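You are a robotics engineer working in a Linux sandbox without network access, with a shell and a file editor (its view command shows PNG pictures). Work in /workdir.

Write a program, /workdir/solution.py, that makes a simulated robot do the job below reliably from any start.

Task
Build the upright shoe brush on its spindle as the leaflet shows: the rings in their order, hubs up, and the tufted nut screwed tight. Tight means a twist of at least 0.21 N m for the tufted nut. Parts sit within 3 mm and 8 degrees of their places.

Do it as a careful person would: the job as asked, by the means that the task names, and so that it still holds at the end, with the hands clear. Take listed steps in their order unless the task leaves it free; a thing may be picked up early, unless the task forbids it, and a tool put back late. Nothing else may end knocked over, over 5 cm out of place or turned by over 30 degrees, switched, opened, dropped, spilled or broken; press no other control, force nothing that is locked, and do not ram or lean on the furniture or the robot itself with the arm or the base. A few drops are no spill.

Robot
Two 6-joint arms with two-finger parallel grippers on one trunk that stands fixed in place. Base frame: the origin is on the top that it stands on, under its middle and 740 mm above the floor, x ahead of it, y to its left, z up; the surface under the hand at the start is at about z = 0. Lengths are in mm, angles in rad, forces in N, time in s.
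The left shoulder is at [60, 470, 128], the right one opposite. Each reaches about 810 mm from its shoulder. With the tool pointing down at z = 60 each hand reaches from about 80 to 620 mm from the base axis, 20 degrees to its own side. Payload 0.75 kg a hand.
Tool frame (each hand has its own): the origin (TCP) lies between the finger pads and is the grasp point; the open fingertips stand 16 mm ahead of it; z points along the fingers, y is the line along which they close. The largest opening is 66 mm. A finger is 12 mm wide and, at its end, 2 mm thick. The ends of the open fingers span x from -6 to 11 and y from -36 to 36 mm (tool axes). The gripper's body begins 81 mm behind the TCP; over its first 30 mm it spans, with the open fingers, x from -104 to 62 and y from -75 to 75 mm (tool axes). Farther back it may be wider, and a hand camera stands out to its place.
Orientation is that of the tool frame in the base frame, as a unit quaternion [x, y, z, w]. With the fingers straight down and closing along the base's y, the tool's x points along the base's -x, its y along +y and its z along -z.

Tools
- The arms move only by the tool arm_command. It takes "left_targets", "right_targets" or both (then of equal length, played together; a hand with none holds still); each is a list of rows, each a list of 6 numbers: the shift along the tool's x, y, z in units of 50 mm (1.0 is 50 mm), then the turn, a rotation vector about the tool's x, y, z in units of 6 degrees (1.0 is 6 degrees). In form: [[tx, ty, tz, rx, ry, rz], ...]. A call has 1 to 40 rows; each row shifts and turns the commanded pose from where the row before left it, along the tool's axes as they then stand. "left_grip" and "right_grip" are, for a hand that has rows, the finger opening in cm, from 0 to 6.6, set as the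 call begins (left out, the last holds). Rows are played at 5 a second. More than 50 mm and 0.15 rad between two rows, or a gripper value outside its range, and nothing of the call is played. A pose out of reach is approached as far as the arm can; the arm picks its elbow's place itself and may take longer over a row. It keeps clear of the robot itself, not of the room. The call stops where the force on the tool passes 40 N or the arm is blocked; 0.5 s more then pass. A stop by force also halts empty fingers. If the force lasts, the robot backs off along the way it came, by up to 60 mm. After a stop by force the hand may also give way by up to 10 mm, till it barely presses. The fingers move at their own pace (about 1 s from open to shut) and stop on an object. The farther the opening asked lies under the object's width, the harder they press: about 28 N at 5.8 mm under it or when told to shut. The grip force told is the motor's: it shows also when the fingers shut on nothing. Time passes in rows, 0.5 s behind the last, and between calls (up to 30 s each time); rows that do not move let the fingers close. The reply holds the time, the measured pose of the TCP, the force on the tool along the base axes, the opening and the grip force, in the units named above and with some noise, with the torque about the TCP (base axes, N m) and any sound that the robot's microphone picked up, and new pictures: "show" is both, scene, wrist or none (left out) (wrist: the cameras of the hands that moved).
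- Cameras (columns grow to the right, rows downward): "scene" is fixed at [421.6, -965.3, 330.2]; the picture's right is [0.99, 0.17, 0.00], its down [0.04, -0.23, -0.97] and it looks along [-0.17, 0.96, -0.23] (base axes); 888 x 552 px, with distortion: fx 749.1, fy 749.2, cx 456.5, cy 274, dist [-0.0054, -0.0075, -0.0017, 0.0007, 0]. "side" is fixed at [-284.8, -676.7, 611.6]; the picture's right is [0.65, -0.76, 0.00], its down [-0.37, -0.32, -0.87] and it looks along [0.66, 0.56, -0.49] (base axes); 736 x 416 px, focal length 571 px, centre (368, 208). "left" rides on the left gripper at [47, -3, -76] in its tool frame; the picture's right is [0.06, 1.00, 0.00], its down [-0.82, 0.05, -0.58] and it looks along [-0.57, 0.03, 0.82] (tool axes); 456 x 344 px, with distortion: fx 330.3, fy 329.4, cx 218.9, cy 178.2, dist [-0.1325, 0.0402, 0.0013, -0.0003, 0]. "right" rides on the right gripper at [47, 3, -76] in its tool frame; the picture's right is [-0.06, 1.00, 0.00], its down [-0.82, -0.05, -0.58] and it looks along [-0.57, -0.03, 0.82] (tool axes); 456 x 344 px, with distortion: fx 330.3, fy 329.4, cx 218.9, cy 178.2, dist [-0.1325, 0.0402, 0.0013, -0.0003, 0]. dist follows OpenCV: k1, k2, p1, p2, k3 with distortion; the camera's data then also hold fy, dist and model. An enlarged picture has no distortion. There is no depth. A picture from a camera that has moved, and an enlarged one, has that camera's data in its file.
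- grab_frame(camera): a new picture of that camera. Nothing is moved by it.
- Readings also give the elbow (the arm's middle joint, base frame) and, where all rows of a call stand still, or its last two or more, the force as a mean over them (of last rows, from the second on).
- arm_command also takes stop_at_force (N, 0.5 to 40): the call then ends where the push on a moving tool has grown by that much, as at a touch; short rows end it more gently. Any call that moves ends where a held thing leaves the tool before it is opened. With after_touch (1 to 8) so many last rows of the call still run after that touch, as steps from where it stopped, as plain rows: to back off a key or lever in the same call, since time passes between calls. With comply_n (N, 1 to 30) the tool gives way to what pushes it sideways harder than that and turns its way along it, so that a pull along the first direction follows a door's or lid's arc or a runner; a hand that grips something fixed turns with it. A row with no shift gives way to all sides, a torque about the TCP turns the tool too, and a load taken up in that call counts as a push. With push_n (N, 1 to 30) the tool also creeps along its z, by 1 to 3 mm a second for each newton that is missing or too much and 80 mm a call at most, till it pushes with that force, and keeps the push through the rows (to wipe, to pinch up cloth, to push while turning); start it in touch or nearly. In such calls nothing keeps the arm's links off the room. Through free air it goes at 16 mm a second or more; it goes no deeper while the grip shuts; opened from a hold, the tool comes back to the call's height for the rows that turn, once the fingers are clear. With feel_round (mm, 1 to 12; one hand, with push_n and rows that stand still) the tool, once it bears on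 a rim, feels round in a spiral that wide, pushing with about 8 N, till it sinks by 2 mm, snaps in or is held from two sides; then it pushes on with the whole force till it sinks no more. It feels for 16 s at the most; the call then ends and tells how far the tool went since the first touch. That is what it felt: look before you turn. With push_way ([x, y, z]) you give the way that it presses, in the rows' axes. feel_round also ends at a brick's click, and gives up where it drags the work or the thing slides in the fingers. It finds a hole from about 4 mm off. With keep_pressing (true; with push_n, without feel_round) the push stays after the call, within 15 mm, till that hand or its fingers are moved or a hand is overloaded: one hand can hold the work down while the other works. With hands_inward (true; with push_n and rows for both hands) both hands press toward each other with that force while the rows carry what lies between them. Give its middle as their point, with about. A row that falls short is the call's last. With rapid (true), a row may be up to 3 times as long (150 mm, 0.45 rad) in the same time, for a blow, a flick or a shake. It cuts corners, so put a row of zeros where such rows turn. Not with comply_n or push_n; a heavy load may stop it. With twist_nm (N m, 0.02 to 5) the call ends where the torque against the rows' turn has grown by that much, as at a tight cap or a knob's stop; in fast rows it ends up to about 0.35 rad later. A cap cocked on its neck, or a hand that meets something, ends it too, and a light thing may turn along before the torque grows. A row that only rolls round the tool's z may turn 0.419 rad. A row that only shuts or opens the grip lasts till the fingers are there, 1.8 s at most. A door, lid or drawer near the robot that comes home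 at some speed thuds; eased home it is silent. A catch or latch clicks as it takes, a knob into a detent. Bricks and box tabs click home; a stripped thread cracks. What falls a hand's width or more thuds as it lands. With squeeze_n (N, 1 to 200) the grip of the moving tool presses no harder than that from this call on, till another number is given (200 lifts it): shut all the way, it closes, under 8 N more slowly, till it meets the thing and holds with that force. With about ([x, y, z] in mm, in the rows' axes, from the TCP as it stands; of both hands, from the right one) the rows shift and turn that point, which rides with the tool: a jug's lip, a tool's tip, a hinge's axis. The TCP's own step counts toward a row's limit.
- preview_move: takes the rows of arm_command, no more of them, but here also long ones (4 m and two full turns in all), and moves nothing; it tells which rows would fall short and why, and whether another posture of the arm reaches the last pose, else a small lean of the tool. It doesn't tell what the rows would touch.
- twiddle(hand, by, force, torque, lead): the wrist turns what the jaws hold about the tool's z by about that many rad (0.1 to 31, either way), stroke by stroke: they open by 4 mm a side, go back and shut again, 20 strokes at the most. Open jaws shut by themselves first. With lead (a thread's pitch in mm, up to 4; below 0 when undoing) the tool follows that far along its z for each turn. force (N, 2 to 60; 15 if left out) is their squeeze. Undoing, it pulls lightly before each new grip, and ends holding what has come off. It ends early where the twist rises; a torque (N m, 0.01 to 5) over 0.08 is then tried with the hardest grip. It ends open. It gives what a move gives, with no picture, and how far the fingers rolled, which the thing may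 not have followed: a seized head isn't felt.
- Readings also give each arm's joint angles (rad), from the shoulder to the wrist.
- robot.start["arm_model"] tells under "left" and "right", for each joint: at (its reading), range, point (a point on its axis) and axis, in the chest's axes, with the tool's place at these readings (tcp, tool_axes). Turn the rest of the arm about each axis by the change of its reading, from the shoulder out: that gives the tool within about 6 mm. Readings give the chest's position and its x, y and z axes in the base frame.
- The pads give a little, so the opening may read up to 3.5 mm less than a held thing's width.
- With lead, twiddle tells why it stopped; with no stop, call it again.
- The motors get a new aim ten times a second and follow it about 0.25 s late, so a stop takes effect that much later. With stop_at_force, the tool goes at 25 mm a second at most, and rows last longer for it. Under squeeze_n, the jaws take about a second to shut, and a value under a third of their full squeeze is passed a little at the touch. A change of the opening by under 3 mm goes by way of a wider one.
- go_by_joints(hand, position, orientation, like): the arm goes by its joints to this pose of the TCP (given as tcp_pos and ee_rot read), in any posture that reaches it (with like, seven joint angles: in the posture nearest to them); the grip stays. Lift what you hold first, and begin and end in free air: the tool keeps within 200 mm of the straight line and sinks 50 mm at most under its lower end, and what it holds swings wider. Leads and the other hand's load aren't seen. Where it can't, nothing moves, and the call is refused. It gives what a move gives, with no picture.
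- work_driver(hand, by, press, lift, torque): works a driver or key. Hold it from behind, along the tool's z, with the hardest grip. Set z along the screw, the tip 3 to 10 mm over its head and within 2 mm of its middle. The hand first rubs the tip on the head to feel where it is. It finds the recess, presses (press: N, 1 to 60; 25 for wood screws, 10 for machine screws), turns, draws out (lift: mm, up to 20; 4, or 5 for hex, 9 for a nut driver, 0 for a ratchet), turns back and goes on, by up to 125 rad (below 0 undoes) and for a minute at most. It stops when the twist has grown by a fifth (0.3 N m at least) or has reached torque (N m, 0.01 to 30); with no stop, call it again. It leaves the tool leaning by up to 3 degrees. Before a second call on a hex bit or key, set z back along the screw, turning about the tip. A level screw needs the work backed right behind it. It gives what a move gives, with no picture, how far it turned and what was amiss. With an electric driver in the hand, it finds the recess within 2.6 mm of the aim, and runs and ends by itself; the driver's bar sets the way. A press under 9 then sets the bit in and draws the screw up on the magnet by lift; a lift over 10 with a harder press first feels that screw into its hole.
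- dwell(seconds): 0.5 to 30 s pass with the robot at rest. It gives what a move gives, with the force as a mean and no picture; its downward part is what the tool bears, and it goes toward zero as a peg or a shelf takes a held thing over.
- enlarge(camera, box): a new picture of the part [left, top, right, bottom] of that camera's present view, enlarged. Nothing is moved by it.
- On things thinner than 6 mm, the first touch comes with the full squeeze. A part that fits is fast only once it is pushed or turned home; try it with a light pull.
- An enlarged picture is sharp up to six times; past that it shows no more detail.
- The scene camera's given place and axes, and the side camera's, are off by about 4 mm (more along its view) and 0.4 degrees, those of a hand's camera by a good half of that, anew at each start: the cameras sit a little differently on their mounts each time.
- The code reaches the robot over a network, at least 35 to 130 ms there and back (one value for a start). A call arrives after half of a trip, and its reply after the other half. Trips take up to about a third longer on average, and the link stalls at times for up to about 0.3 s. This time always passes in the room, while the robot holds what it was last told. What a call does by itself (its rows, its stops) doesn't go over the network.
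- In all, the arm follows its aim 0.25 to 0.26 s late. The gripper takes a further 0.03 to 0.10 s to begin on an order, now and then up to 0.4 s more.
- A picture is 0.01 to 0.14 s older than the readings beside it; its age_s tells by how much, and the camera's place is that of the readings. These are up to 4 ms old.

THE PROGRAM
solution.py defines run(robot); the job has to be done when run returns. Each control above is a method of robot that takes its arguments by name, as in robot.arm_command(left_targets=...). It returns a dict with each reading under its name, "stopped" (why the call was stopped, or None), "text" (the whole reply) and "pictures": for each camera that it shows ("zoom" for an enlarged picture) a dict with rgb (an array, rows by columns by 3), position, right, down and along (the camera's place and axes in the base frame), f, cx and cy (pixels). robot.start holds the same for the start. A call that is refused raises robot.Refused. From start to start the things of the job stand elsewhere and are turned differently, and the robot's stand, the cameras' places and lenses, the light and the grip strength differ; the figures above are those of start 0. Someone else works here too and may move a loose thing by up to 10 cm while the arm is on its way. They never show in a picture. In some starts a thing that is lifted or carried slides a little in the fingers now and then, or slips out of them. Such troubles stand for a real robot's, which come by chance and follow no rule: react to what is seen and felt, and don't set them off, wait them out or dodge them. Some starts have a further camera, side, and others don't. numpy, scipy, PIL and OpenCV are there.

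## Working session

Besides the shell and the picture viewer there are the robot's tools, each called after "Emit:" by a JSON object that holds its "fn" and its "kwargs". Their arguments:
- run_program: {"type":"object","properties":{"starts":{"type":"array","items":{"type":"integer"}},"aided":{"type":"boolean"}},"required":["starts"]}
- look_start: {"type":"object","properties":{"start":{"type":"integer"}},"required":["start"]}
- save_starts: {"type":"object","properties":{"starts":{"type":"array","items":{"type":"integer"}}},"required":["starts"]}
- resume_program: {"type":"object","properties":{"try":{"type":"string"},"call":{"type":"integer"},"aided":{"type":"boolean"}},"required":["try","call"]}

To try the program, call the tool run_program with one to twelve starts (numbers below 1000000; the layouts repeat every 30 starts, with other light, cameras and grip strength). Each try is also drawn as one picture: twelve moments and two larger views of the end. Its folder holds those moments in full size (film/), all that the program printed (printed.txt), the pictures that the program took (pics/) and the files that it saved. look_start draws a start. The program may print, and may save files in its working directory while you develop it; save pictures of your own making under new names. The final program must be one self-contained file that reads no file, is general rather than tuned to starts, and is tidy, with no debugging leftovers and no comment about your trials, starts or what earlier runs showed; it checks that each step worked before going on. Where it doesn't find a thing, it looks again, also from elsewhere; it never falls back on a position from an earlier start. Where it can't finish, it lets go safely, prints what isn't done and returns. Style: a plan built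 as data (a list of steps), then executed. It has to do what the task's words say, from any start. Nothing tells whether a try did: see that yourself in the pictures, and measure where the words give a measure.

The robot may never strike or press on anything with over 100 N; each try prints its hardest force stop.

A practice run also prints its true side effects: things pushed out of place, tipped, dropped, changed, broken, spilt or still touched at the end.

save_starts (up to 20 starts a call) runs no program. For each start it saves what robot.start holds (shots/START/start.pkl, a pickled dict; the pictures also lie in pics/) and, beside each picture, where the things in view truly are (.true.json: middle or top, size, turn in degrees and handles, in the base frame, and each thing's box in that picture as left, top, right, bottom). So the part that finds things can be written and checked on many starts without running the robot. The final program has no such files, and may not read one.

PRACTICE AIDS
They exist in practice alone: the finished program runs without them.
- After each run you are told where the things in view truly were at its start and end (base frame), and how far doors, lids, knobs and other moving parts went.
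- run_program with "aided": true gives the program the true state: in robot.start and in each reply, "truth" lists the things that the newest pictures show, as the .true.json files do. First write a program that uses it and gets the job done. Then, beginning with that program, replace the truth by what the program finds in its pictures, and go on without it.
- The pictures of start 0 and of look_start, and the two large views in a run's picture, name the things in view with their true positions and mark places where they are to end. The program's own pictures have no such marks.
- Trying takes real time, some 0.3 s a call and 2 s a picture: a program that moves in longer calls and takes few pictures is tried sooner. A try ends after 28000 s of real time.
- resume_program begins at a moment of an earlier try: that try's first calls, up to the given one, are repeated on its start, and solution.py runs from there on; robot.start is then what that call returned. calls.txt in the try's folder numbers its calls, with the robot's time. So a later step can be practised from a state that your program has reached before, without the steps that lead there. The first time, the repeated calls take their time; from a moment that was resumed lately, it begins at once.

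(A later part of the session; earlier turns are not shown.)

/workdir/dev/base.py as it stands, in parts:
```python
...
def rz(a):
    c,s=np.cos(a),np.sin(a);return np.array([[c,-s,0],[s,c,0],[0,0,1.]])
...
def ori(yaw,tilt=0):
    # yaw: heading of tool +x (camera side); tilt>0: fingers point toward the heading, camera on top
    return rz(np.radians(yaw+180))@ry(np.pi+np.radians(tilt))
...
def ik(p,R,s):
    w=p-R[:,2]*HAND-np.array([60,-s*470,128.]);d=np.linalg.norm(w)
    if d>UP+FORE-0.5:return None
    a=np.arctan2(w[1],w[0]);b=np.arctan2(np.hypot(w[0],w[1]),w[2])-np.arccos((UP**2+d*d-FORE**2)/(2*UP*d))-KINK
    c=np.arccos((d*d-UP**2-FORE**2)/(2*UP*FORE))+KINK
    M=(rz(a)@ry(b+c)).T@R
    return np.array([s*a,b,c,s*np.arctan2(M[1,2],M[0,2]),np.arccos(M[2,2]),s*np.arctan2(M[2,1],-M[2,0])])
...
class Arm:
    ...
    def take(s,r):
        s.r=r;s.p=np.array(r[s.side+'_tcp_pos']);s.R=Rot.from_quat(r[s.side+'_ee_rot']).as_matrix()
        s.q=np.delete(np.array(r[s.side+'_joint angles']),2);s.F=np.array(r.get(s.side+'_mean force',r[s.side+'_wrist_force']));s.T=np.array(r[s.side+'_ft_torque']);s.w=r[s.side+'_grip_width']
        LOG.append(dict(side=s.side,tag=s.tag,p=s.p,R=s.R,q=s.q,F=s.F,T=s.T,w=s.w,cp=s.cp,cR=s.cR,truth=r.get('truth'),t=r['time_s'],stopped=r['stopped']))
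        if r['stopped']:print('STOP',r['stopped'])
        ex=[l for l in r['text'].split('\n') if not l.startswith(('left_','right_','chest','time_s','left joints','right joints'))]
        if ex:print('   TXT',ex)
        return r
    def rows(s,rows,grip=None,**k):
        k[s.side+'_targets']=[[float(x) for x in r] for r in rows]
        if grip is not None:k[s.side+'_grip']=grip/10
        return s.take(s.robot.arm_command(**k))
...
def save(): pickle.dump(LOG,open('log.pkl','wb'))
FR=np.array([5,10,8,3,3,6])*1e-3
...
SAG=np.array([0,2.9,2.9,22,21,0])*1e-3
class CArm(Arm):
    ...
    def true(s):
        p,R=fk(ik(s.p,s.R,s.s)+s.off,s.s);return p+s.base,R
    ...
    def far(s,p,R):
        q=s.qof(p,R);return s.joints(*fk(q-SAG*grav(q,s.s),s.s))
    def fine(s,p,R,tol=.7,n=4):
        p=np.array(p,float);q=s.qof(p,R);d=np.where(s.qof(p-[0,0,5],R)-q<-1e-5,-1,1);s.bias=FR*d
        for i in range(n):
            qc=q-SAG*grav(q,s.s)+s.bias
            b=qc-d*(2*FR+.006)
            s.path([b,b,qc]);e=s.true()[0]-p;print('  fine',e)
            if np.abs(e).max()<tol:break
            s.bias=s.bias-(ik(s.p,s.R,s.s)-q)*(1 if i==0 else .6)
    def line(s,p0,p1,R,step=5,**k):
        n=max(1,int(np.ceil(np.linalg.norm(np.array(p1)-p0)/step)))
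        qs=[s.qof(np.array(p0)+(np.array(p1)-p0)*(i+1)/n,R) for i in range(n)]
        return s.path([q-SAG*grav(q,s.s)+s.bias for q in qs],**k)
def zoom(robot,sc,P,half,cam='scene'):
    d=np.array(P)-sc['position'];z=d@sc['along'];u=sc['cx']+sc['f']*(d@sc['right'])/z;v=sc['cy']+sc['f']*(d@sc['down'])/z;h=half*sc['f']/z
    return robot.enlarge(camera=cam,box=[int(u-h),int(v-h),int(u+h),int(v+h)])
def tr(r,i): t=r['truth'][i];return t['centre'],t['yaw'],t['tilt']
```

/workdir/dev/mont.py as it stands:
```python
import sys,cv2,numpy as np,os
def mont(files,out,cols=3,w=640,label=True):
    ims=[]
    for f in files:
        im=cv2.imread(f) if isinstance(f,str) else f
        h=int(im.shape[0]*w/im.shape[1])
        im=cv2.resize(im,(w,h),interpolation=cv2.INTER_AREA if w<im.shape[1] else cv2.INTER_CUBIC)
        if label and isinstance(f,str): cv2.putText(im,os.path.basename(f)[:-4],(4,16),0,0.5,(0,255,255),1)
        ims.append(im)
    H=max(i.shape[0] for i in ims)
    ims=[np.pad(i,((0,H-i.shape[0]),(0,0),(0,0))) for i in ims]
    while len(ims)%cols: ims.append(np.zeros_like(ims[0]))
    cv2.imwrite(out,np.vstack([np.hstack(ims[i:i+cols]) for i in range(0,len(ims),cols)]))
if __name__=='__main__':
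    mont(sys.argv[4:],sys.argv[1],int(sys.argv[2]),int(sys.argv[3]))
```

```bash
cd /workdir; cat runs/010_start4/calls.txt | tr '\n' ';'; python3 dev/mont.py view/a.png 4 456 $(ls runs/010_start4/pics/*zoom.png | tail -n 7)
```

```text
1 2.0 s go_by_joints;2 3.1 s go_by_joints;3 5.3 s go_by_joints;4 5.3 s grab_frame;5 7.5 s go_by_joints;6 7.5 s grab_frame;7 9.0 s go_by_joints;8 9.0 s grab_frame;9 10.4 s go_by_joints;10 10.5 s grab_frame;11 11.8 s go_by_joints;12 11.9 s grab_frame;13 13.8 s go_by_joints;14 13.9 s grab_frame;15 16.1 s go_by_joints;16 16.1 s grab_frame;17 17.4 s go_by_joints;18 17.5 s grab_frame;19 19.1 s arm_command;20 19.8 s arm_command;21 19.9 s enlarge;22 20.9 s arm_command;23 21.6 s arm_command;24 21.7 s enlarge;25 22.9 s arm_command;26 22.9 s enlarge;27 24.5 s arm_command;28 24.6 s grab_frame;29 26.1 s go_by_joints;30 27.3 s go_by_joints;31 28.5 s arm_command;32 29.8 s arm_command;33 29.8 s enlarge;34 29.9 s enlarge;35 30.9 s arm_command;36 30.9 s enlarge;37 31.9 s arm_command;38 32.9 s arm_command;39 32.9 s enlarge;40 33.9 s arm_command;41 34.9 s arm_command;42 36.0 s arm_command;43 36.1 s enlarge;44 37.3 s arm_command;45 38.5 s arm_command;46 38.5 s enlarge;47 39.9 s arm_command;48 40.0 s enlarge;49 41.8 s arm_command;50 41.8 s enlarge;
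```

View /workdir/view/a.png

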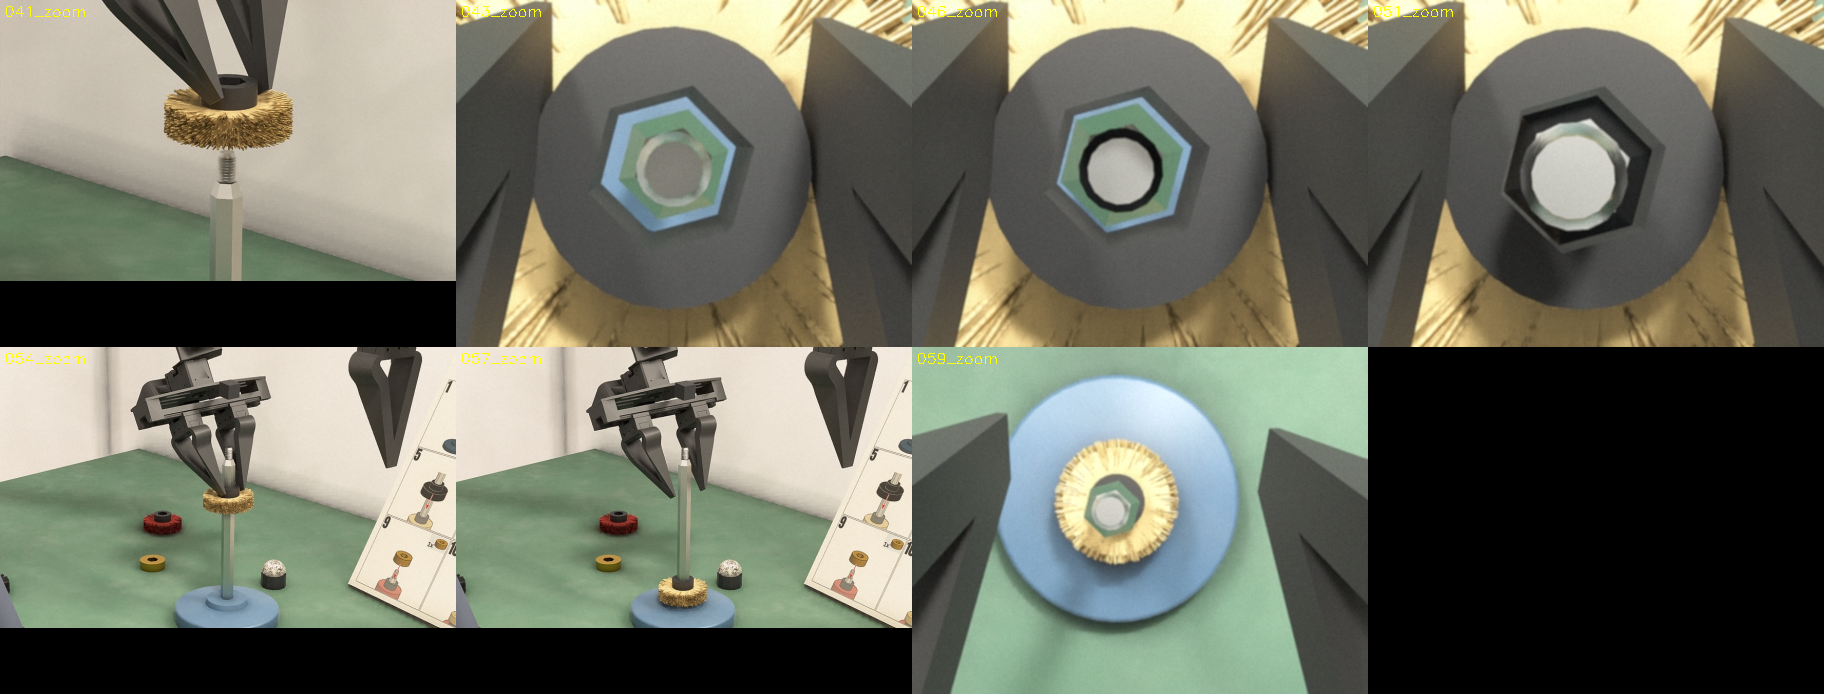

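```bash
cd /workdir; python3 - <<'E'
import pickle
LG=pickle.load(open('runs/007_start4/log.pkl','rb'))
print([l['w'] for l in LG][::4])
E
python3 dev/mont.py view/a.png 2 456 $(ls runs/007_start4/pics/*left.png | tail -n 1) runs/006_start4/pics/032_zoom.png
cat dev/base.py - > solution.py <<'E'
def run(robot):
  try:
    L=CArm(robot,'left');t0=time.time()
    sc=robot.grab_frame(camera='scene')['pictures']['scene']
    L.off=np.radians([1.05,.13,-.51,-3.28,-.52,0]);L.base=np.array([-4,-2.9,-2.]);G=np.array([0,0,8.])
    R=ori(-84+90-120,27)
    P=lambda z,dx=0,dy=0:np.array([310+dx,53+dy,z])-R@G
    L.far(P(230),R);L.fine(P(220),R,tol=2)
    L.line(P(220),P(160),R,step=15)
    L.rows([[0]*6]*3,grip=0);print(L.w,L.F,tr(L.r,0))
    robot.enlarge(camera='left',box=[140,70,310,230])
    z0=160
    for z in [165,170,175,180,190,200]:
        L.line(P(z0),P(z),R);z0=z;L.take(robot.dwell(seconds=.5));print(z,L.true()[0]-P(z),L.F,L.T,tr(L.r,0))
    zoom(robot,sc,[310,53,120],150)
    L.line(P(200),P(200,-50,70),R,step=10);print(L.true()[0]-P(200,-50,70),L.F,tr(L.r,0))
    L.line(P(200,-50,70),P(160,-50,70),R,step=4);print(L.true()[0]-P(160,-50,70),L.F,tr(L.r,0))
    L.rows([[0]*6]*3,grip=40);print(L.w,L.F,tr(L.r,0))
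    L.line(P(160,-50,70),P(240,-50,70),R,step=15)
    print('real',time.time()-t0)
  finally: save()
E
```

```text
[22.7, 22.7, 22.3, 22.3, 22.3, 22.0, 21.6, 21.6, 21.6, 21.6, 21.6, 21.6, 21.6, 21.6, 21.6, 21.6, 21.6, 21.6, 21.6, 21.6, 21.6, 21.6, 21.6, 21.6, 21.6, 21.6, 21.6, 21.6, 21.6, 21.6, 21.6, 21.6]
```

Emit:
{"fn": "resume_program", "kwargs": {"try": "runs/010_start4", "call": 49, "aided": true}}

```text
start 4: the program ran to its end; ended at 67 s after 23 calls; force stops 0; side effects: none; picture: runs/011_start4/film.png
truly, at the start (base frame, mm): brush spindle middle [310.0, 53.0, 100.0], turned -84.0 degrees; drive collar middle [217.0, -266.0, 7.0], turned -95.0 degrees; stiff brush ring middle [280.0, -76.0, 12.0], turned -112.0 degrees; fibre brush ring middle [276.0, 259.0, 12.0], turned 2.0 degrees; stiff brush ring middle [151.0, 296.0, 12.0], turned -175.0 degrees; soft brush ring middle [143.0, 41.0, 12.0], turned 30.0 degrees; fibre brush ring middle [307.0, -236.0, 12.0], turned 178.0 degrees; soft brush ring middle [448.0, 316.0, 12.0], turned -42.0 degrees; clamp washer middle [346.0, 220.0, 6.0], turned -58.0 degrees; tufted nut middle [416.0, 79.0, 16.0], turned -108.0 degrees; leaflet middle [539.0, -209.0, 133.0], turned -99.0 degrees
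truly, at the end (base frame, mm): brush spindle middle [307.0, 54.0, 100.0], turned -86.0 degrees; drive collar middle [217.0, -266.0, 7.0], turned -95.0 degrees; stiff brush ring middle [280.0, -76.0, 12.0], turned -112.0 degrees; fibre brush ring middle [307.0, 54.0, 38.0], turned -26.0 degrees; stiff brush ring middle [151.0, 296.0, 12.0], turned -175.0 degrees; soft brush ring middle [143.0, 41.0, 12.0], turned 30.0 degrees; fibre brush ring middle [307.0, -236.0, 12.0], turned 178.0 degrees; soft brush ring middle [448.0, 316.0, 12.0], turned -42.0 degrees; clamp washer middle [346.0, 220.0, 6.0], turned -58.0 degrees; tufted nut middle [416.0, 79.0, 16.0], turned -108.0 degrees
  fine [ 0.59 -0.18 -0.85]
11.9 [ 3.45 -2.72  5.06] ([310.0, 53.0, 100.0], -84.0, 0)
165 [-1.1  -0.65  4.5 ] [-0.92  1.18 -2.74] [-0.07  0.   -0.07] ([310.0, 53.0, 100.0], -84.0, 0)
170 [-1.99  0.68  0.24] [-5.93  5.51 -8.82] [-0.3  -0.07  0.03] ([309.0, 54.0, 100.0], -84.0, 1)
175 [-2.29  2.2  -4.14] [ -6.87   6.81 -11.91] [-0.35 -0.22  0.02] ([309.0, 55.0, 101.0], -84.0, 1)
180 [-3.37  3.02 -7.6 ] [ -8.37   8.7  -14.73] [-0.26 -0.2  -0.1 ] ([307.0, 55.0, 101.0], -86.0, 1)
190 [ -3.36   3.41 -11.3 ] [ -5.63   5.84 -14.72] [-0.09 -0.27 -0.15] ([307.0, 55.0, 100.0], -85.0, 1)
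200 [ -2.67   2.99 -12.32] [ -4.63   5.09 -14.66] [-0.1  -0.04 -0.07] ([307.0, 54.0, 100.0], -84.0, 0)
[ 2.77 -3.79  3.97] [ 10.5 -10.3   4.1] ([283.0, 88.0, 114.0], -86.0, 22)
[ 3.2  -7.   23.17] [ 2.2 -0.1  2. ] ([286.0, 64.0, 110.0], -86.0, 13)
40.0 [-0.52  1.35  1.94] ([307.0, 54.0, 100.0], -86.0, 0)
real 36.81170129776001
```

```bash
cd /workdir
cat dev/base.py - > solution.py <<'E'
def run(robot):
  try:
    L=CArm(robot,'left');t0=time.time()
    sc=robot.grab_frame(camera='scene')['pictures']['scene']
    L.off=np.radians([1.05,.13,-.51,-3.28,-.52,0]);L.base=np.array([-4,-2.9,-2.]);G=np.array([0,0,9.])
    R=ori(-168,0)
    P=lambda z:np.array([416,79,z])-R@G
    L.far(P(250),R);L.far(P(70),R);L.fine(P(50),R,tol=1)
    robot.enlarge(camera='left',box=[100,0,356,200])
    L.line(P(50),P(10),R,step=10,grip=50);print(L.true()[0]-P(10))
    robot.enlarge(camera='left',box=[100,40,356,240])
    L.rows([[0]*6]*3,grip=0);print(L.w,L.F,tr(L.r,9))
    L.line(P(10),P(100),R,step=15);robot.enlarge(camera='left',box=[100,40,356,240])
    L.far(P(240),R);p,Rt=L.true();G=Rt.T@(np.array(tr(L.r,9)[0])-p);print('G',G,tr(L.r,9))
    R=ori(121+100,0)
    P=lambda z:np.array([310,53,z+15.5])-R@G
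    L.far(P(220),R);L.fine(P(204),R,tol=.6);print(tr(L.r,9),L.q);zoom(robot,sc,[310,53,200],40)
    z0=204
    for z in [200,196,192,188]:
        L.line(P(z0),P(z),R);z0=z;print(z,L.true()[0]-P(z),L.F,tr(L.r,9),tr(L.r,0))
    zoom(robot,sc,[310,53,200],40)
    for k in range(4):
        L.rows([[0,0,0,0,0,2.5]]*4);print(L.true()[0]-P(z),L.F,L.T,L.q[5],tr(L.r,9),tr(L.r,0))
    zoom(robot,sc,[310,53,200],40)
    for k in range(4):
        L.take(robot.twiddle(hand='left',by=12,force=20,lead=1.25,torque=.28));print(L.r['time_s'],L.true()[0]-P(z),L.F,L.T,L.q[5],tr(L.r,9),tr(L.r,0))
    zoom(robot,sc,[310,53,200],40)
    print('real',time.time()-t0)
  finally: save()
E
```

```text
(no output)
```

Emit:
{"fn": "resume_program", "kwargs": {"try": "runs/010_start4", "call": 49, "aided": true}}

```text
start 4: the program crashed; ended at 42 s after 1 calls; force stops 0; side effects: none; picture: runs/012_start4/film.png
truly, at the start (base frame, mm): brush spindle middle [310.0, 53.0, 100.0], turned -84.0 degrees; drive collar middle [217.0, -266.0, 7.0], turned -95.0 degrees; stiff brush ring middle [280.0, -76.0, 12.0], turned -112.0 degrees; fibre brush ring middle [276.0, 259.0, 12.0], turned 2.0 degrees; stiff brush ring middle [151.0, 296.0, 12.0], turned -175.0 degrees; soft brush ring middle [143.0, 41.0, 12.0], turned 30.0 degrees; fibre brush ring middle [307.0, -236.0, 12.0], turned 178.0 degrees; soft brush ring middle [448.0, 316.0, 12.0], turned -42.0 degrees; clamp washer middle [346.0, 220.0, 6.0], turned -58.0 degrees; tufted nut middle [416.0, 79.0, 16.0], turned -108.0 degrees; leaflet middle [539.0, -209.0, 133.0], turned -99.0 degrees
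truly, at the end (base frame, mm): brush spindle middle [310.0, 53.0, 100.0], turned -84.0 degrees; drive collar middle [217.0, -266.0, 7.0], turned -95.0 degrees; stiff brush ring middle [280.0, -76.0, 12.0], turned -112.0 degrees; fibre brush ring middle [309.0, 53.0, 38.0], turned -26.0 degrees; stiff brush ring middle [151.0, 296.0, 12.0], turned -175.0 degrees; soft brush ring middle [143.0, 41.0, 12.0], turned 30.0 degrees; fibre brush ring middle [307.0, -236.0, 12.0], turned 178.0 degrees; soft brush ring middle [448.0, 316.0, 12.0], turned -42.0 degrees; clamp washer middle [346.0, 220.0, 6.0], turned -58.0 degrees; tufted nut middle [416.0, 79.0, 16.0], turned -108.0 degrees; leaflet middle [539.0, -209.0, 133.0], turned -99.0 degrees
Traceback (most recent call last):
  File "solution.py", line 105, in run
    L.far(P(250),R);L.far(P(70),R);L.fine(P(50),R,tol=1)
    ~~~~~^^^^^^^^^^
  File "solution.py", line 81, in far
    q=s.qof(p,R);return s.joints(*fk(q-SAG*grav(q,s.s),s.s))
  File "solution.py", line 74, in qof
    def qof(s,p,R): return ik(np.array(p)-s.base,R,s.s)-s.off
                           ~~~~~~~~~~~~~~~~~~~~~~~~~~~~^~~~~~
TypeError: unsupported operand type(s) for -: 'NoneType' and 'float'
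```

```bash
cd /workdir; sed -i 's/L.far(P(250),R);L.far(P(70),R)/L.far([380,130,235],R);L.far(P(70),R)/; s/L.far(P(240),R);/L.far([380,130,235],R);/' solution.py
```

```text
(no output)
```

Emit:
{"fn": "resume_program", "kwargs": {"try": "runs/010_start4", "call": 49, "aided": true}}

```text
start 4: the program ran to its end; ended at 125 s after 32 calls; force stops 0; side effects: none; picture: runs/013_start4/film.png
truly, at the start (base frame, mm): brush spindle middle [310.0, 53.0, 100.0], turned -84.0 degrees; drive collar middle [217.0, -266.0, 7.0], turned -95.0 degrees; stiff brush ring middle [280.0, -76.0, 12.0], turned -112.0 degrees; fibre brush ring middle [276.0, 259.0, 12.0], turned 2.0 degrees; stiff brush ring middle [151.0, 296.0, 12.0], turned -175.0 degrees; soft brush ring middle [143.0, 41.0, 12.0], turned 30.0 degrees; fibre brush ring middle [307.0, -236.0, 12.0], turned 178.0 degrees; soft brush ring middle [448.0, 316.0, 12.0], turned -42.0 degrees; clamp washer middle [346.0, 220.0, 6.0], turned -58.0 degrees; tufted nut middle [416.0, 79.0, 16.0], turned -108.0 degrees; leaflet middle [539.0, -209.0, 133.0], turned -99.0 degrees
truly, at the end (base frame, mm): brush spindle middle [310.0, 53.0, 100.0], turned -84.0 degrees; drive collar middle [217.0, -266.0, 7.0], turned -95.0 degrees; stiff brush ring middle [280.0, -76.0, 12.0], turned -112.0 degrees; fibre brush ring middle [310.0, 53.0, 38.0], turned -27.0 degrees; stiff brush ring middle [151.0, 296.0, 12.0], turned -175.0 degrees; soft brush ring middle [143.0, 41.0, 12.0], turned 30.0 degrees; fibre brush ring middle [307.0, -236.0, 12.0], turned 178.0 degrees; soft brush ring middle [448.0, 316.0, 12.0], turned -42.0 degrees; clamp washer middle [346.0, 220.0, 6.0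], turned -58.0 degrees; tufted nut middle [310.0, 53.0, 211.0], turned 38.0 degrees; leaflet middle [539.0, -209.0, 133.0], turned -99.0 degrees
ine [1.54 0.05 3.15]
  fine [0.34 0.81 0.13]
[-1.08 -0.21 -0.94]
28.8 [-0.77  1.91  3.36] ([416.0, 80.0, 16.0], -108.0, 0)
G [-2.85 -0.07  0.31] ([382.0, 128.0, 227.0], -108.0, 1)
  fine [ 1.7   0.77 -2.06]
  fine [-0.21 -0.95 -0.11]
  fine [-0.5   0.56 -0.03]
([310.0, 54.0, 220.0], -79.0, 0) [1.01 0.48 0.92 0.06 1.77 1.74]
200 [-0.57 -0.46  0.6 ] [ 10.  -15.1   5.1] ([310.0, 53.0, 216.0], -79.0, 0) ([310.0, 53.0, 100.0], -84.0, 0)
196 [-1.23 -0.36 -0.05] [ 10.5 -13.7   5.7] ([310.0, 53.0, 212.0], -79.0, 0) ([310.0, 53.0, 100.0], -84.0, 0)
192 [-1.56 -0.46  3.73] [  9.4 -12.7   5.9] ([310.0, 53.0, 212.0], -79.0, 0) ([310.0, 53.0, 100.0], -84.0, 0)
188 [-1.56 -0.46  7.74] [  9.3 -11.5  10.2] ([310.0, 53.0, 212.0], -79.0, 0) ([310.0, 53.0, 100.0], -84.0, 0)
[-2.12  1.95  7.75] [ 4.3 -5.6  7.7] [-0.16  0.08  0.17] 0.71 ([310.0, 52.0, 212.0], -138.0, 0) ([310.0, 52.0, 100.0], -84.0, 0)
[0.41 4.69 7.35] [ 6.6 -5.8  7.5] [0.17 0.3  0.13] -0.339 ([310.0, 52.0, 212.0], 163.0, 0) ([310.0, 52.0, 100.0], -84.0, 0)
[4.1  3.99 6.79] [ 6.9 -7.2  5.7] [0.16 0.24 0.11] -1.384 ([310.0, 53.0, 211.0], 104.0, 0) ([310.0, 53.0, 100.0], -84.0, 0)
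[3.77 1.67 7.3 ] [ 2.9 -1.8 -2.1] [0.1  0.06 0.12] -2.435 ([308.0, 54.0, 212.0], 43.0, 1) ([309.0, 53.0, 100.0], -84.0, 1)
STOP the force on the tool changed by as much as was asked; the commanded pose is now the measured one
   TXT ['stopped: the force on the tool changed by as much as was asked; the commanded pose is now the measured one', 'fingers rolled: 0.035', 'strokes: 2']
117.9 [ 3.3   2.1  47.58] [-3.7  5.5 -6.8] [-0.07 -0.09 -0.05] -3.056 ([310.0, 53.0, 211.0], 38.0, 0) ([310.0, 53.0, 100.0], -84.0, 0)
STOP the jaws are shut, and hold nothing
   TXT ['fingers rolled: 0.0', 'strokes: 0', 'stopped: the jaws are shut, and hold nothing']
120.8 [ 2.29  3.11 50.38] [-1.93  2.93 -3.06] [-0.03  0.04  0.07] -3.058 ([310.0, 53.0, 211.0], 38.0, 0) ([310.0, 53.0, 100.0], -84.0, 0)
STOP the jaws are shut, and hold nothing
   TXT ['fingers rolled: 0.0', 'strokes: 0', 'stopped: the jaws are shut, and hold nothing']
122.9 [ 2.3   3.01 50.58] [-2.02  2.7  -2.75] [-0.05  0.01  0.11] -3.058 ([310.0, 53.0, 211.0], 38.0, 0) ([310.0, 53.0, 100.0], -84.0, 0)
STOP the jaws are shut, and hold nothing
   TXT ['fingers rolled: 0.0', 'strokes: 0', 'stopped: the jaws are shut, and hold nothing']
125.0 [ 2.3   3.01 50.78] [-2.07  3.04 -3.12] [-0.01 -0.01  0.07] -3.058 ([310.0, 53.0, 211.0], 38.0, 0) ([310.0, 53.0, 100.0], -84.0, 0)
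real 78.92090845108032
```

```bash
cd /workdir; tail -n 32 runs/013_start4/calls.txt | tr '\n' ';'; python3 dev/mont.py view/a.png 5 380 $(ls runs/013_start4/pics/*zoom.png | tail -n 7) $(ls runs/013_start4/film/*.png | tail -n 8)
```

```text
50 41.8 s grab_frame;51 43.5 s go_by_joints;52 44.6 s go_by_joints;53 45.8 s arm_command;54 47.0 s arm_command;55 47.0 s enlarge;56 48.4 s arm_command;57 48.5 s enlarge;58 50.0 s arm_command;59 51.8 s arm_command;60 51.9 s enlarge;61 52.9 s go_by_joints;62 54.2 s go_by_joints;63 55.4 s arm_command;64 56.6 s arm_command;65 57.7 s arm_command;66 57.8 s enlarge;67 58.6 s arm_command;68 59.4 s arm_command;69 60.1 s arm_command;70 60.9 s arm_command;71 61.0 s enlarge;72 62.4 s arm_command;73 63.7 s arm_command;74 65.1 s arm_command;75 66.6 s arm_command;76 66.6 s enlarge;77 117.9 s twiddle;78 120.8 s twiddle;79 122.9 s twiddle;80 125.0 s twiddle;81 125.0 s enlarge;
```

View /workdir/view/a.png

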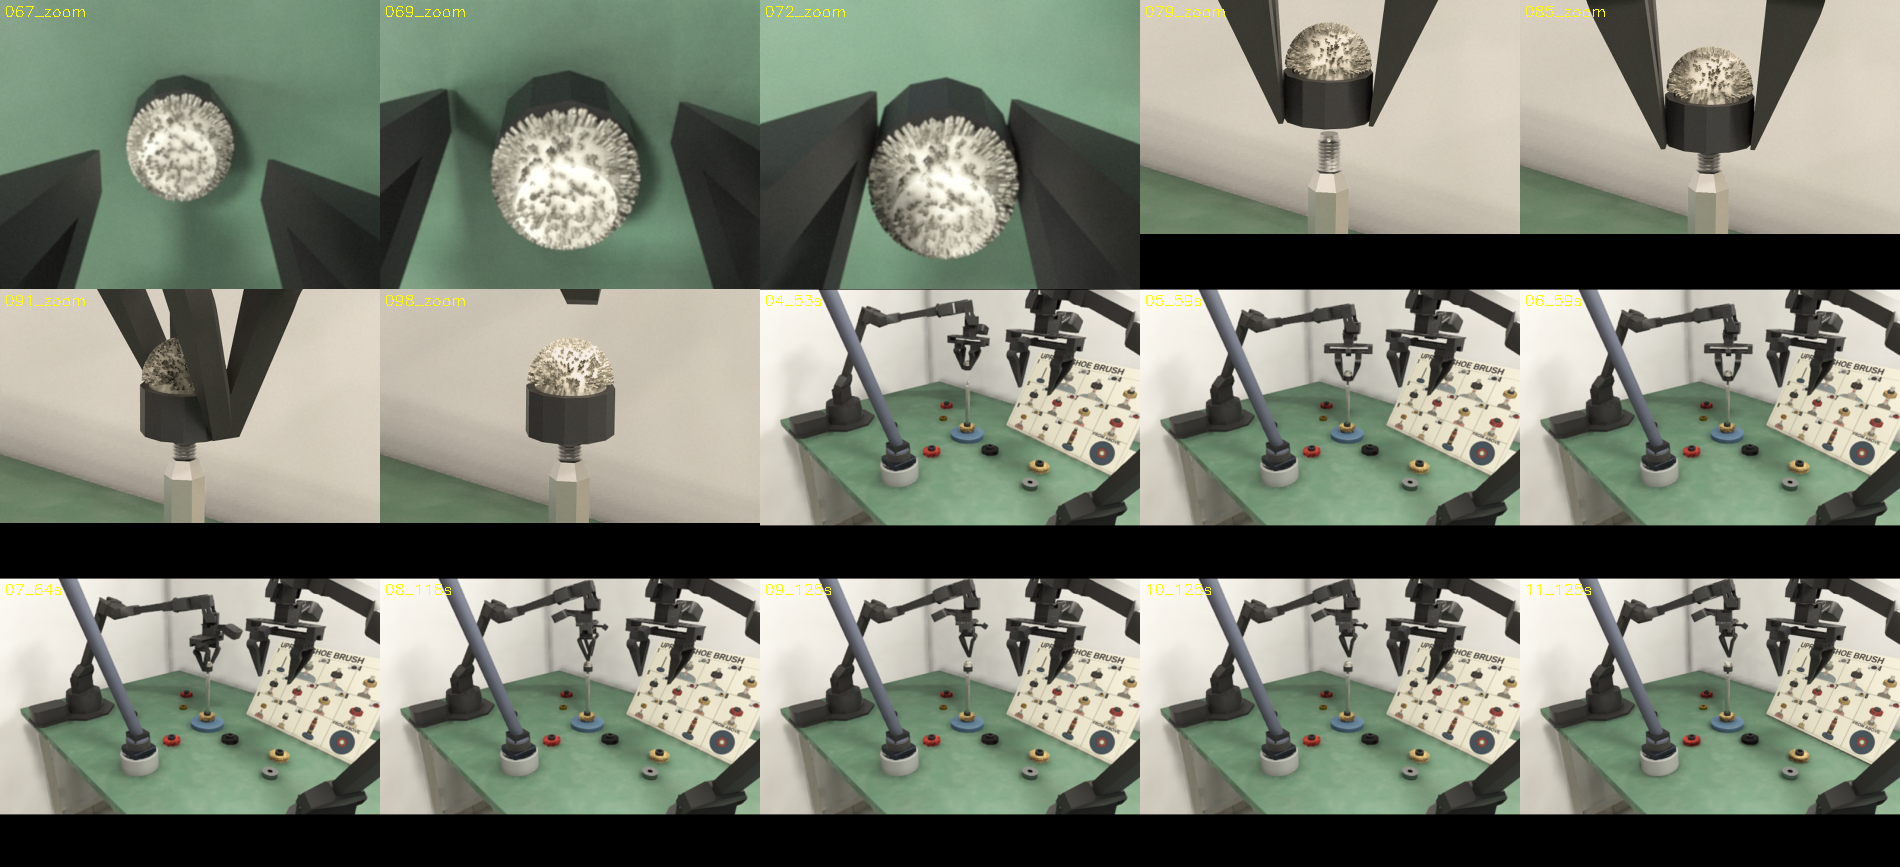

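```bash
cd /workdir; cat dev/base.py - > solution.py <<'E'
def run(robot):
  try:
    L=CArm(robot,'left');t0=time.time()
    sc=robot.grab_frame(camera='scene')['pictures']['scene']
    L.off=np.radians([1.05,.13,-.51,-3.28,-.52,0]);L.base=np.array([-4,-2.9,-2.]);G=np.array([0,0,1.])
    L.rows([[0]*6],grip=42)
    R=ori(121-150,0);zc=211.5
    P=lambda z:np.array([310,53,z])-R@G
    L.far(P(zc+3),R);L.fine(P(zc),R,tol=.6)
    for k in range(13):
        q=ik(L.cp,L.cR,-1)
        L.rows([[0,0,0,0,0,-3.846]]*13,grip=42)
        L.fine(P(tr(L.r,9)[0][2]-.5),ori(121+150,0),tol=.8,n=2)
        L.rows([[0]*6],grip=0);w=L.w
        L.rows([[0,0,0,0,0,3.846]]*13);print(k,w,L.w,L.r['time_s'],L.true()[0]-P(zc),L.F,L.T,L.q[5],tr(L.r,9),tr(L.r,0))
        L.cR=L.cR@rz(np.radians(300))
        if k%4==0:zoom(robot,sc,[310,53,200],40)
        L.rows([[0]*6],grip=42)
        L.cR=L.cR@rz(np.radians(-300))
    zoom(robot,sc,[310,53,200],40)
    print('real',time.time()-t0)
  finally: save()
E
sed -i "s/;print('  fine',e)//" solution.py
```

```text
(no output)
```

Emit:
{"fn": "resume_program", "kwargs": {"try": "runs/013_start4", "call": 75, "aided": true}}

```text
start 4: the program crashed; ended at 77 s after 9 calls; force stops 0; side effects: none; picture: runs/014_start4/film.png
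truly, at the start (base frame, mm): brush spindle middle [310.0, 53.0, 100.0], turned -84.0 degrees; drive collar middle [217.0, -266.0, 7.0], turned -95.0 degrees; stiff brush ring middle [280.0, -76.0, 12.0], turned -112.0 degrees; fibre brush ring middle [276.0, 259.0, 12.0], turned 2.0 degrees; stiff brush ring middle [151.0, 296.0, 12.0], turned -175.0 degrees; soft brush ring middle [143.0, 41.0, 12.0], turned 30.0 degrees; fibre brush ring middle [307.0, -236.0, 12.0], turned 178.0 degrees; soft brush ring middle [448.0, 316.0, 12.0], turned -42.0 degrees; clamp washer middle [346.0, 220.0, 6.0], turned -58.0 degrees; tufted nut middle [416.0, 79.0, 16.0], turned -108.0 degrees; leaflet middle [539.0, -209.0, 133.0], turned -99.0 degrees
truly, at the end (base frame, mm): brush spindle middle [310.0, 53.0, 100.0], turned -84.0 degrees; drive collar middle [217.0, -266.0, 7.0], turned -95.0 degrees; stiff brush ring middle [280.0, -76.0, 12.0], turned -112.0 degrees; fibre brush ring middle [310.0, 53.0, 38.0], turned -26.0 degrees; stiff brush ring middle [151.0, 296.0, 12.0], turned -175.0 degrees; soft brush ring middle [143.0, 41.0, 12.0], turned 30.0 degrees; fibre brush ring middle [307.0, -236.0, 12.0], turned 178.0 degrees; soft brush ring middle [448.0, 316.0, 12.0], turned -42.0 degrees; clamp washer middle [346.0, 220.0, 6.0], turned -58.0 degrees; tufted nut middle [310.0, 53.0, 211.0], turned 41.0 degrees; leaflet middle [539.0, -209.0, 133.0], turned -99.0 degrees
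Traceback (most recent call last):
  File "solution.py", line 110, in run
    L.fine(P(tr(L.r,9)[0][2]-.5),ori(121+150,0),tol=.8,n=2)
    ~~~~~~^^^^^^^^^^^^^^^^^^^^^^^^^^^^^^^^^^^^^^^^^^^^^^^^^
  File "solution.py", line 87, in fine
    s.path([b,b,qc]);e=s.true()[0]-p
    ~~~~~~^^^^^^^^^^
  File "solution.py", line 79, in path
    return L.rows(rows,**k)
           ~~~~~~^^^^^^^^^^
  File "solution.py", line 37, in rows
    return s.take(s.robot.arm_command(**k))
                  ~~~~~~~~~~~~~~~~~~~^^^^^
Refused: row 1 steps farther than a row can; nothing moved
```

```bash
cd /workdir; python3 - <<'E'
s=open('solution.py').read()
s=s.replace("        L.cR=L.cR@rz(np.radians(-300))\n","")
s=s.replace("L.rows([[0,0,0,0,0,-3.846]]*13,grip=42)\n","L.rows([[0,0,0,0,0,-3.846]]*13,grip=42);L.cR=L.cR@rz(np.radians(-300))\n")
open('solution.py','w').write(s)
E
```

```text
(no output)
```

Emit:
{"fn": "resume_program", "kwargs": {"try": "runs/013_start4", "call": 75, "aided": true}}

```text
start 4: the program crashed; ended at 154 s after 54 calls; force stops 0; side effects: ub nut is still touched; picture: runs/015_start4/film.png
truly, at the start (base frame, mm): brush spindle middle [310.0, 53.0, 100.0], turned -84.0 degrees; drive collar middle [217.0, -266.0, 7.0], turned -95.0 degrees; stiff brush ring middle [280.0, -76.0, 12.0], turned -112.0 degrees; fibre brush ring middle [276.0, 259.0, 12.0], turned 2.0 degrees; stiff brush ring middle [151.0, 296.0, 12.0], turned -175.0 degrees; soft brush ring middle [143.0, 41.0, 12.0], turned 30.0 degrees; fibre brush ring middle [307.0, -236.0, 12.0], turned 178.0 degrees; soft brush ring middle [448.0, 316.0, 12.0], turned -42.0 degrees; clamp washer middle [346.0, 220.0, 6.0], turned -58.0 degrees; tufted nut middle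 [416.0, 79.0, 16.0], turned -108.0 degrees; leaflet middle [539.0, -209.0, 133.0], turned -99.0 degrees
truly, at the end (base frame, mm): brush spindle middle [330.0, 59.0, 109.0], turned -106.0 degrees; drive collar middle [217.0, -266.0, 7.0], turned -95.0 degrees; stiff brush ring middle [280.0, -76.0, 12.0], turned -112.0 degrees; fibre brush ring middle [320.0, 52.0, 48.0], turned -49.0 degrees; stiff brush ring middle [151.0, 296.0, 12.0], turned -175.0 degrees; soft brush ring middle [143.0, 41.0, 12.0], turned 30.0 degrees; fibre brush ring middle [307.0, -236.0, 12.0], turned 178.0 degrees; soft brush ring middle [448.0, 316.0, 12.0], turned -42.0 degrees; clamp washer middle [346.0, 220.0, 6.0], turned -58.0 degrees; tufted nut middle [345.0, 71.0, 212.0], turned -101.0 degrees; leaflet middle [539.0, -209.0, 133.0], turned -99.0 degrees
0 28.4 28.4 83.2 [-0.57 -0.45 -1.59] [ 1.6 -2.7 -0.4] [-0.05 -0.04  0.15] -2.609 ([310.0, 53.0, 210.0], 104.0, 0) ([310.0, 53.0, 100.0], -84.0, 0)
1 28.1 28.1 94.1 [-0.65 -0.47 -6.1 ] [-2.4  3.8 -2.7] [-0.12 -0.15  0.15] -2.615 ([309.0, 53.0, 209.0], 166.0, 0) ([310.0, 53.0, 100.0], -84.0, 0)
2 28.4 28.1 104.8 [-1.95 -0.06 -3.61] [ 4.6 -6.9  0.1] [-0.12  0.1   0.16] -2.611 ([310.0, 52.0, 208.0], -133.0, 0) ([310.0, 52.0, 100.0], -84.0, 0)
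3 28.1 28.1 115.5 [-1.24 -0.25 -5.56] [  8.7 -14.    3.3] [0.12 0.22 0.08] -2.606 ([310.0, 53.0, 207.0], -72.0, 0) ([310.0, 52.0, 100.0], -84.0, 0)
4 28.1 28.1 126.7 [-0.83 -0.67 -6.98] [-2.1  2.9 -1.5] [-0.25  0.07  0.13] -2.613 ([310.0, 53.0, 206.0], -12.0, 0) ([310.0, 53.0, 100.0], -84.0, 0)
5 28.1 28.1 137.6 [-1.03 -0.45 -6.22] [ 2.7 -5.   0.4] [-0.06 -0.15  0.16] -2.613 ([309.0, 53.0, 205.0], 49.0, 0) ([309.0, 52.0, 100.0], -85.0, 0)
STOP stopped in row 13 (left hand): the held thing left the tool; the commanded pose is now the measured one
   TXT ['stopped in row 13 (left hand): the held thing left the tool; the commanded pose is now the measured one']
6 28.1 0.0 148.2 [18.53 10.16 -2.22] [4.7 1.5 0.3] [ 0.04  0.13 -0.01] -1.892 ([314.0, 46.0, 204.0], -101.0, 0) ([315.0, 46.0, 100.0], -106.0, 0)
   TXT ['left hand out of reach, approached as far as the arm can: row 13 (row 13: joint 6 at its end (1 is at the shoulder); short by 1.0 mm and 0.297 rad)']
Traceback (most recent call last):
  File "solution.py", line 110, in run
    L.fine(P(tr(L.r,9)[0][2]-.5),ori(121+150,0),tol=.8,n=2)
    ~~~~~~^^^^^^^^^^^^^^^^^^^^^^^^^^^^^^^^^^^^^^^^^^^^^^^^^
  File "solution.py", line 87, in fine
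    s.path([b,b,qc]);e=s.true()[0]-p
    ~~~~~~^^^^^^^^^^
  File "solution.py", line 79, in path
    return L.rows(rows,**k)
           ~~~~~~^^^^^^^^^^
  File "solution.py", line 37, in rows
    return s.take(s.robot.arm_command(**k))
                  ~~~~~~~~~~~~~~~~~~~^^^^^
Refused: row 1 steps farther than a row can; nothing moved
```

```bash
cd /workdir; tail -n 10 runs/015_start4/calls.txt | tr '\n' ';'
cat dev/base.py - > solution.py <<'E'
def run(robot):
  try:
    L=CArm(robot,'left');t0=time.time()
    print(L.w,L.q)
    L.rows([[0,0,0,0,0,3.5]]*4,grip=0);q0=L.q[5];a=0
    for st in [6]*3+[3]*6+[1.5]*26:
        L.rows([[0,0,0,0,0,st/6]]);a+=st
        print(a,round(a+np.degrees(L.q[5]-q0),2),L.w,L.T[2],L.p,*tr(L.r,9),*tr(L.r,0))
        if L.r['stopped']:break
  finally: save()
E
```

```text
119 137.6 s arm_command;120 138.5 s arm_command;121 141.7 s arm_command;122 142.9 s arm_command;123 144.0 s arm_command;124 145.0 s arm_command;125 148.2 s arm_command;126 149.5 s arm_command;127 152.7 s arm_command;128 153.9 s arm_command;
```

Emit:
{"fn": "resume_program", "kwargs": {"try": "runs/015_start4", "call": 126, "aided": true}}

```text
start 4: the program ran to its end; ended at 178 s after 36 calls; force stops 0; side effects: ub nut is still touched; picture: runs/016_start4/film.png
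truly, at the start (base frame, mm): brush spindle middle [310.0, 53.0, 100.0], turned -84.0 degrees; drive collar middle [217.0, -266.0, 7.0], turned -95.0 degrees; stiff brush ring middle [280.0, -76.0, 12.0], turned -112.0 degrees; fibre brush ring middle [276.0, 259.0, 12.0], turned 2.0 degrees; stiff brush ring middle [151.0, 296.0, 12.0], turned -175.0 degrees; soft brush ring middle [143.0, 41.0, 12.0], turned 30.0 degrees; fibre brush ring middle [307.0, -236.0, 12.0], turned 178.0 degrees; soft brush ring middle [448.0, 316.0, 12.0], turned -42.0 degrees; clamp washer middle [346.0, 220.0, 6.0], turned -58.0 degrees; tufted nut middle [416.0, 79.0, 16.0], turned -108.0 degrees; leaflet middle [539.0, -209.0, 133.0], turned -99.0 degrees
truly, at the end (base frame, mm): brush spindle middle [300.0, 50.0, 107.0], turned -108.0 degrees; drive collar middle [217.0, -266.0, 7.0], turned -95.0 degrees; stiff brush ring middle [280.0, -76.0, 12.0], turned -112.0 degrees; fibre brush ring middle [308.0, 47.0, 45.0], turned -50.0 degrees; stiff brush ring middle [151.0, 296.0, 12.0], turned -175.0 degrees; soft brush ring middle [143.0, 41.0, 12.0], turned 30.0 degrees; fibre brush ring middle [307.0, -236.0, 12.0], turned 178.0 degrees; soft brush ring middle [448.0, 316.0, 12.0], turned -42.0 degrees; clamp washer middle [346.0, 220.0, 6.0], turned -58.0 degrees; tufted nut middle [286.0, 55.0, 210.0], turned -103.0 degrees; leaflet middle [539.0, -209.0, 133.0], turned -99.0 degrees
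105.0 6
39.0 38.6 0.0 0.01 [318.3  58.8 217. ] [300.0, 63.0, 209.0] -101.0 6 [308.0, 55.0, 105.0] -105.0 6
40.5 40.1 0.0 0.05 [317.6  58.3 217.1] [299.0, 63.0, 209.0] -101.0 6 [307.0, 55.0, 105.0] -105.0 6
42.0 41.6 0.0 -0.01 [316.1  57.3 217. ] [298.0, 62.0, 209.0] -101.0 6 [307.0, 54.0, 105.0] -105.0 6
43.5 43.1 0.0 0.04 [316.1  57.2 217. ] [298.0, 62.0, 209.0] -101.0 6 [307.0, 54.0, 105.0] -105.0 6
45.0 44.6 0.0 0.14 [315.8  57.3 217. ] [298.0, 62.0, 209.0] -101.0 7 [306.0, 54.0, 105.0] -105.0 6
46.5 46.1 0.0 0.08 [315.8  57.3 217. ] [298.0, 62.0, 209.0] -101.0 7 [306.0, 54.0, 105.0] -105.0 6
48.0 47.6 0.0 0.04 [315.9  57.2 217. ] [298.0, 62.0, 209.0] -101.0 6 [306.0, 54.0, 105.0] -105.0 6
49.5 49.1 0.0 0.0 [315.6  57.5 217. ] [297.0, 62.0, 209.0] -101.0 7 [306.0, 54.0, 105.0] -105.0 6
51.0 50.6 0.0 0.1 [314.4  56.  216.9] [296.0, 61.0, 209.0] -101.0 6 [306.0, 54.0, 105.0] -105.0 6
52.5 52.1 0.0 0.05 [314.3  56.  216.9] [296.0, 61.0, 210.0] -101.0 7 [306.0, 54.0, 105.0] -105.0 6
54.0 53.6 0.0 -0.03 [313.7  55.6 217. ] [296.0, 60.0, 210.0] -101.0 7 [305.0, 53.0, 105.0] -105.0 7
55.5 55.1 0.0 0.12 [312.4  54.9 217.1] [294.0, 60.0, 210.0] -101.0 7 [305.0, 53.0, 106.0] -105.0 7
57.0 56.6 0.0 -0.03 [311.7  54.5 217.2] [294.0, 59.0, 210.0] -101.0 7 [304.0, 53.0, 106.0] -106.0 7
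58.5 57.98 0.0 0.16 [311.   54.  217.3] [293.0, 59.0, 210.0] -101.0 7 [304.0, 53.0, 106.0] -106.0 7
60.0 59.48 0.0 0.04 [309.6  53.  217.2] [292.0, 58.0, 210.0] -102.0 7 [303.0, 52.0, 106.0] -106.0 7
61.5 60.98 0.0 0.15 [307.7  52.1 217.4] [290.0, 57.0, 210.0] -102.0 7 [302.0, 51.0, 106.0] -106.0 7
63.0 62.48 0.0 -0.05 [307.5  52.  217.4] [290.0, 57.0, 210.0] -102.0 7 [302.0, 51.0, 106.0] -107.0 7
64.5 63.98 0.0 -0.07 [307.4  51.9 217.4] [290.0, 57.0, 210.0] -102.0 7 [302.0, 51.0, 106.0] -107.0 7
66.0 65.48 0.0 0.06 [307.2  52.  217.4] [289.0, 57.0, 210.0] -102.0 8 [302.0, 51.0, 106.0] -107.0 7
67.5 66.98 0.0 -0.03 [306.5  52.1 217.6] [289.0, 57.0, 210.0] -102.0 8 [302.0, 51.0, 106.0] -107.0 8
69.0 68.48 0.0 -0.04 [306.3  51.6 217.6] [289.0, 57.0, 210.0] -102.0 8 [301.0, 51.0, 106.0] -107.0 8
70.5 69.98 0.0 -0.05 [306.1  51.4 217.4] [288.0, 57.0, 210.0] -102.0 8 [301.0, 51.0, 106.0] -107.0 8
72.0 71.48 0.0 0.11 [305.4  50.7 217.6] [288.0, 56.0, 210.0] -103.0 8 [301.0, 51.0, 106.0] -107.0 8
73.5 72.98 0.0 0.06 [304.3  50.1 217.7] [287.0, 56.0, 210.0] -103.0 8 [300.0, 50.0, 106.0] -107.0 8
75.0 74.48 0.0 0.1 [303.8  49.4 217.6] [286.0, 55.0, 210.0] -103.0 8 [300.0, 50.0, 107.0] -108.0 8
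```

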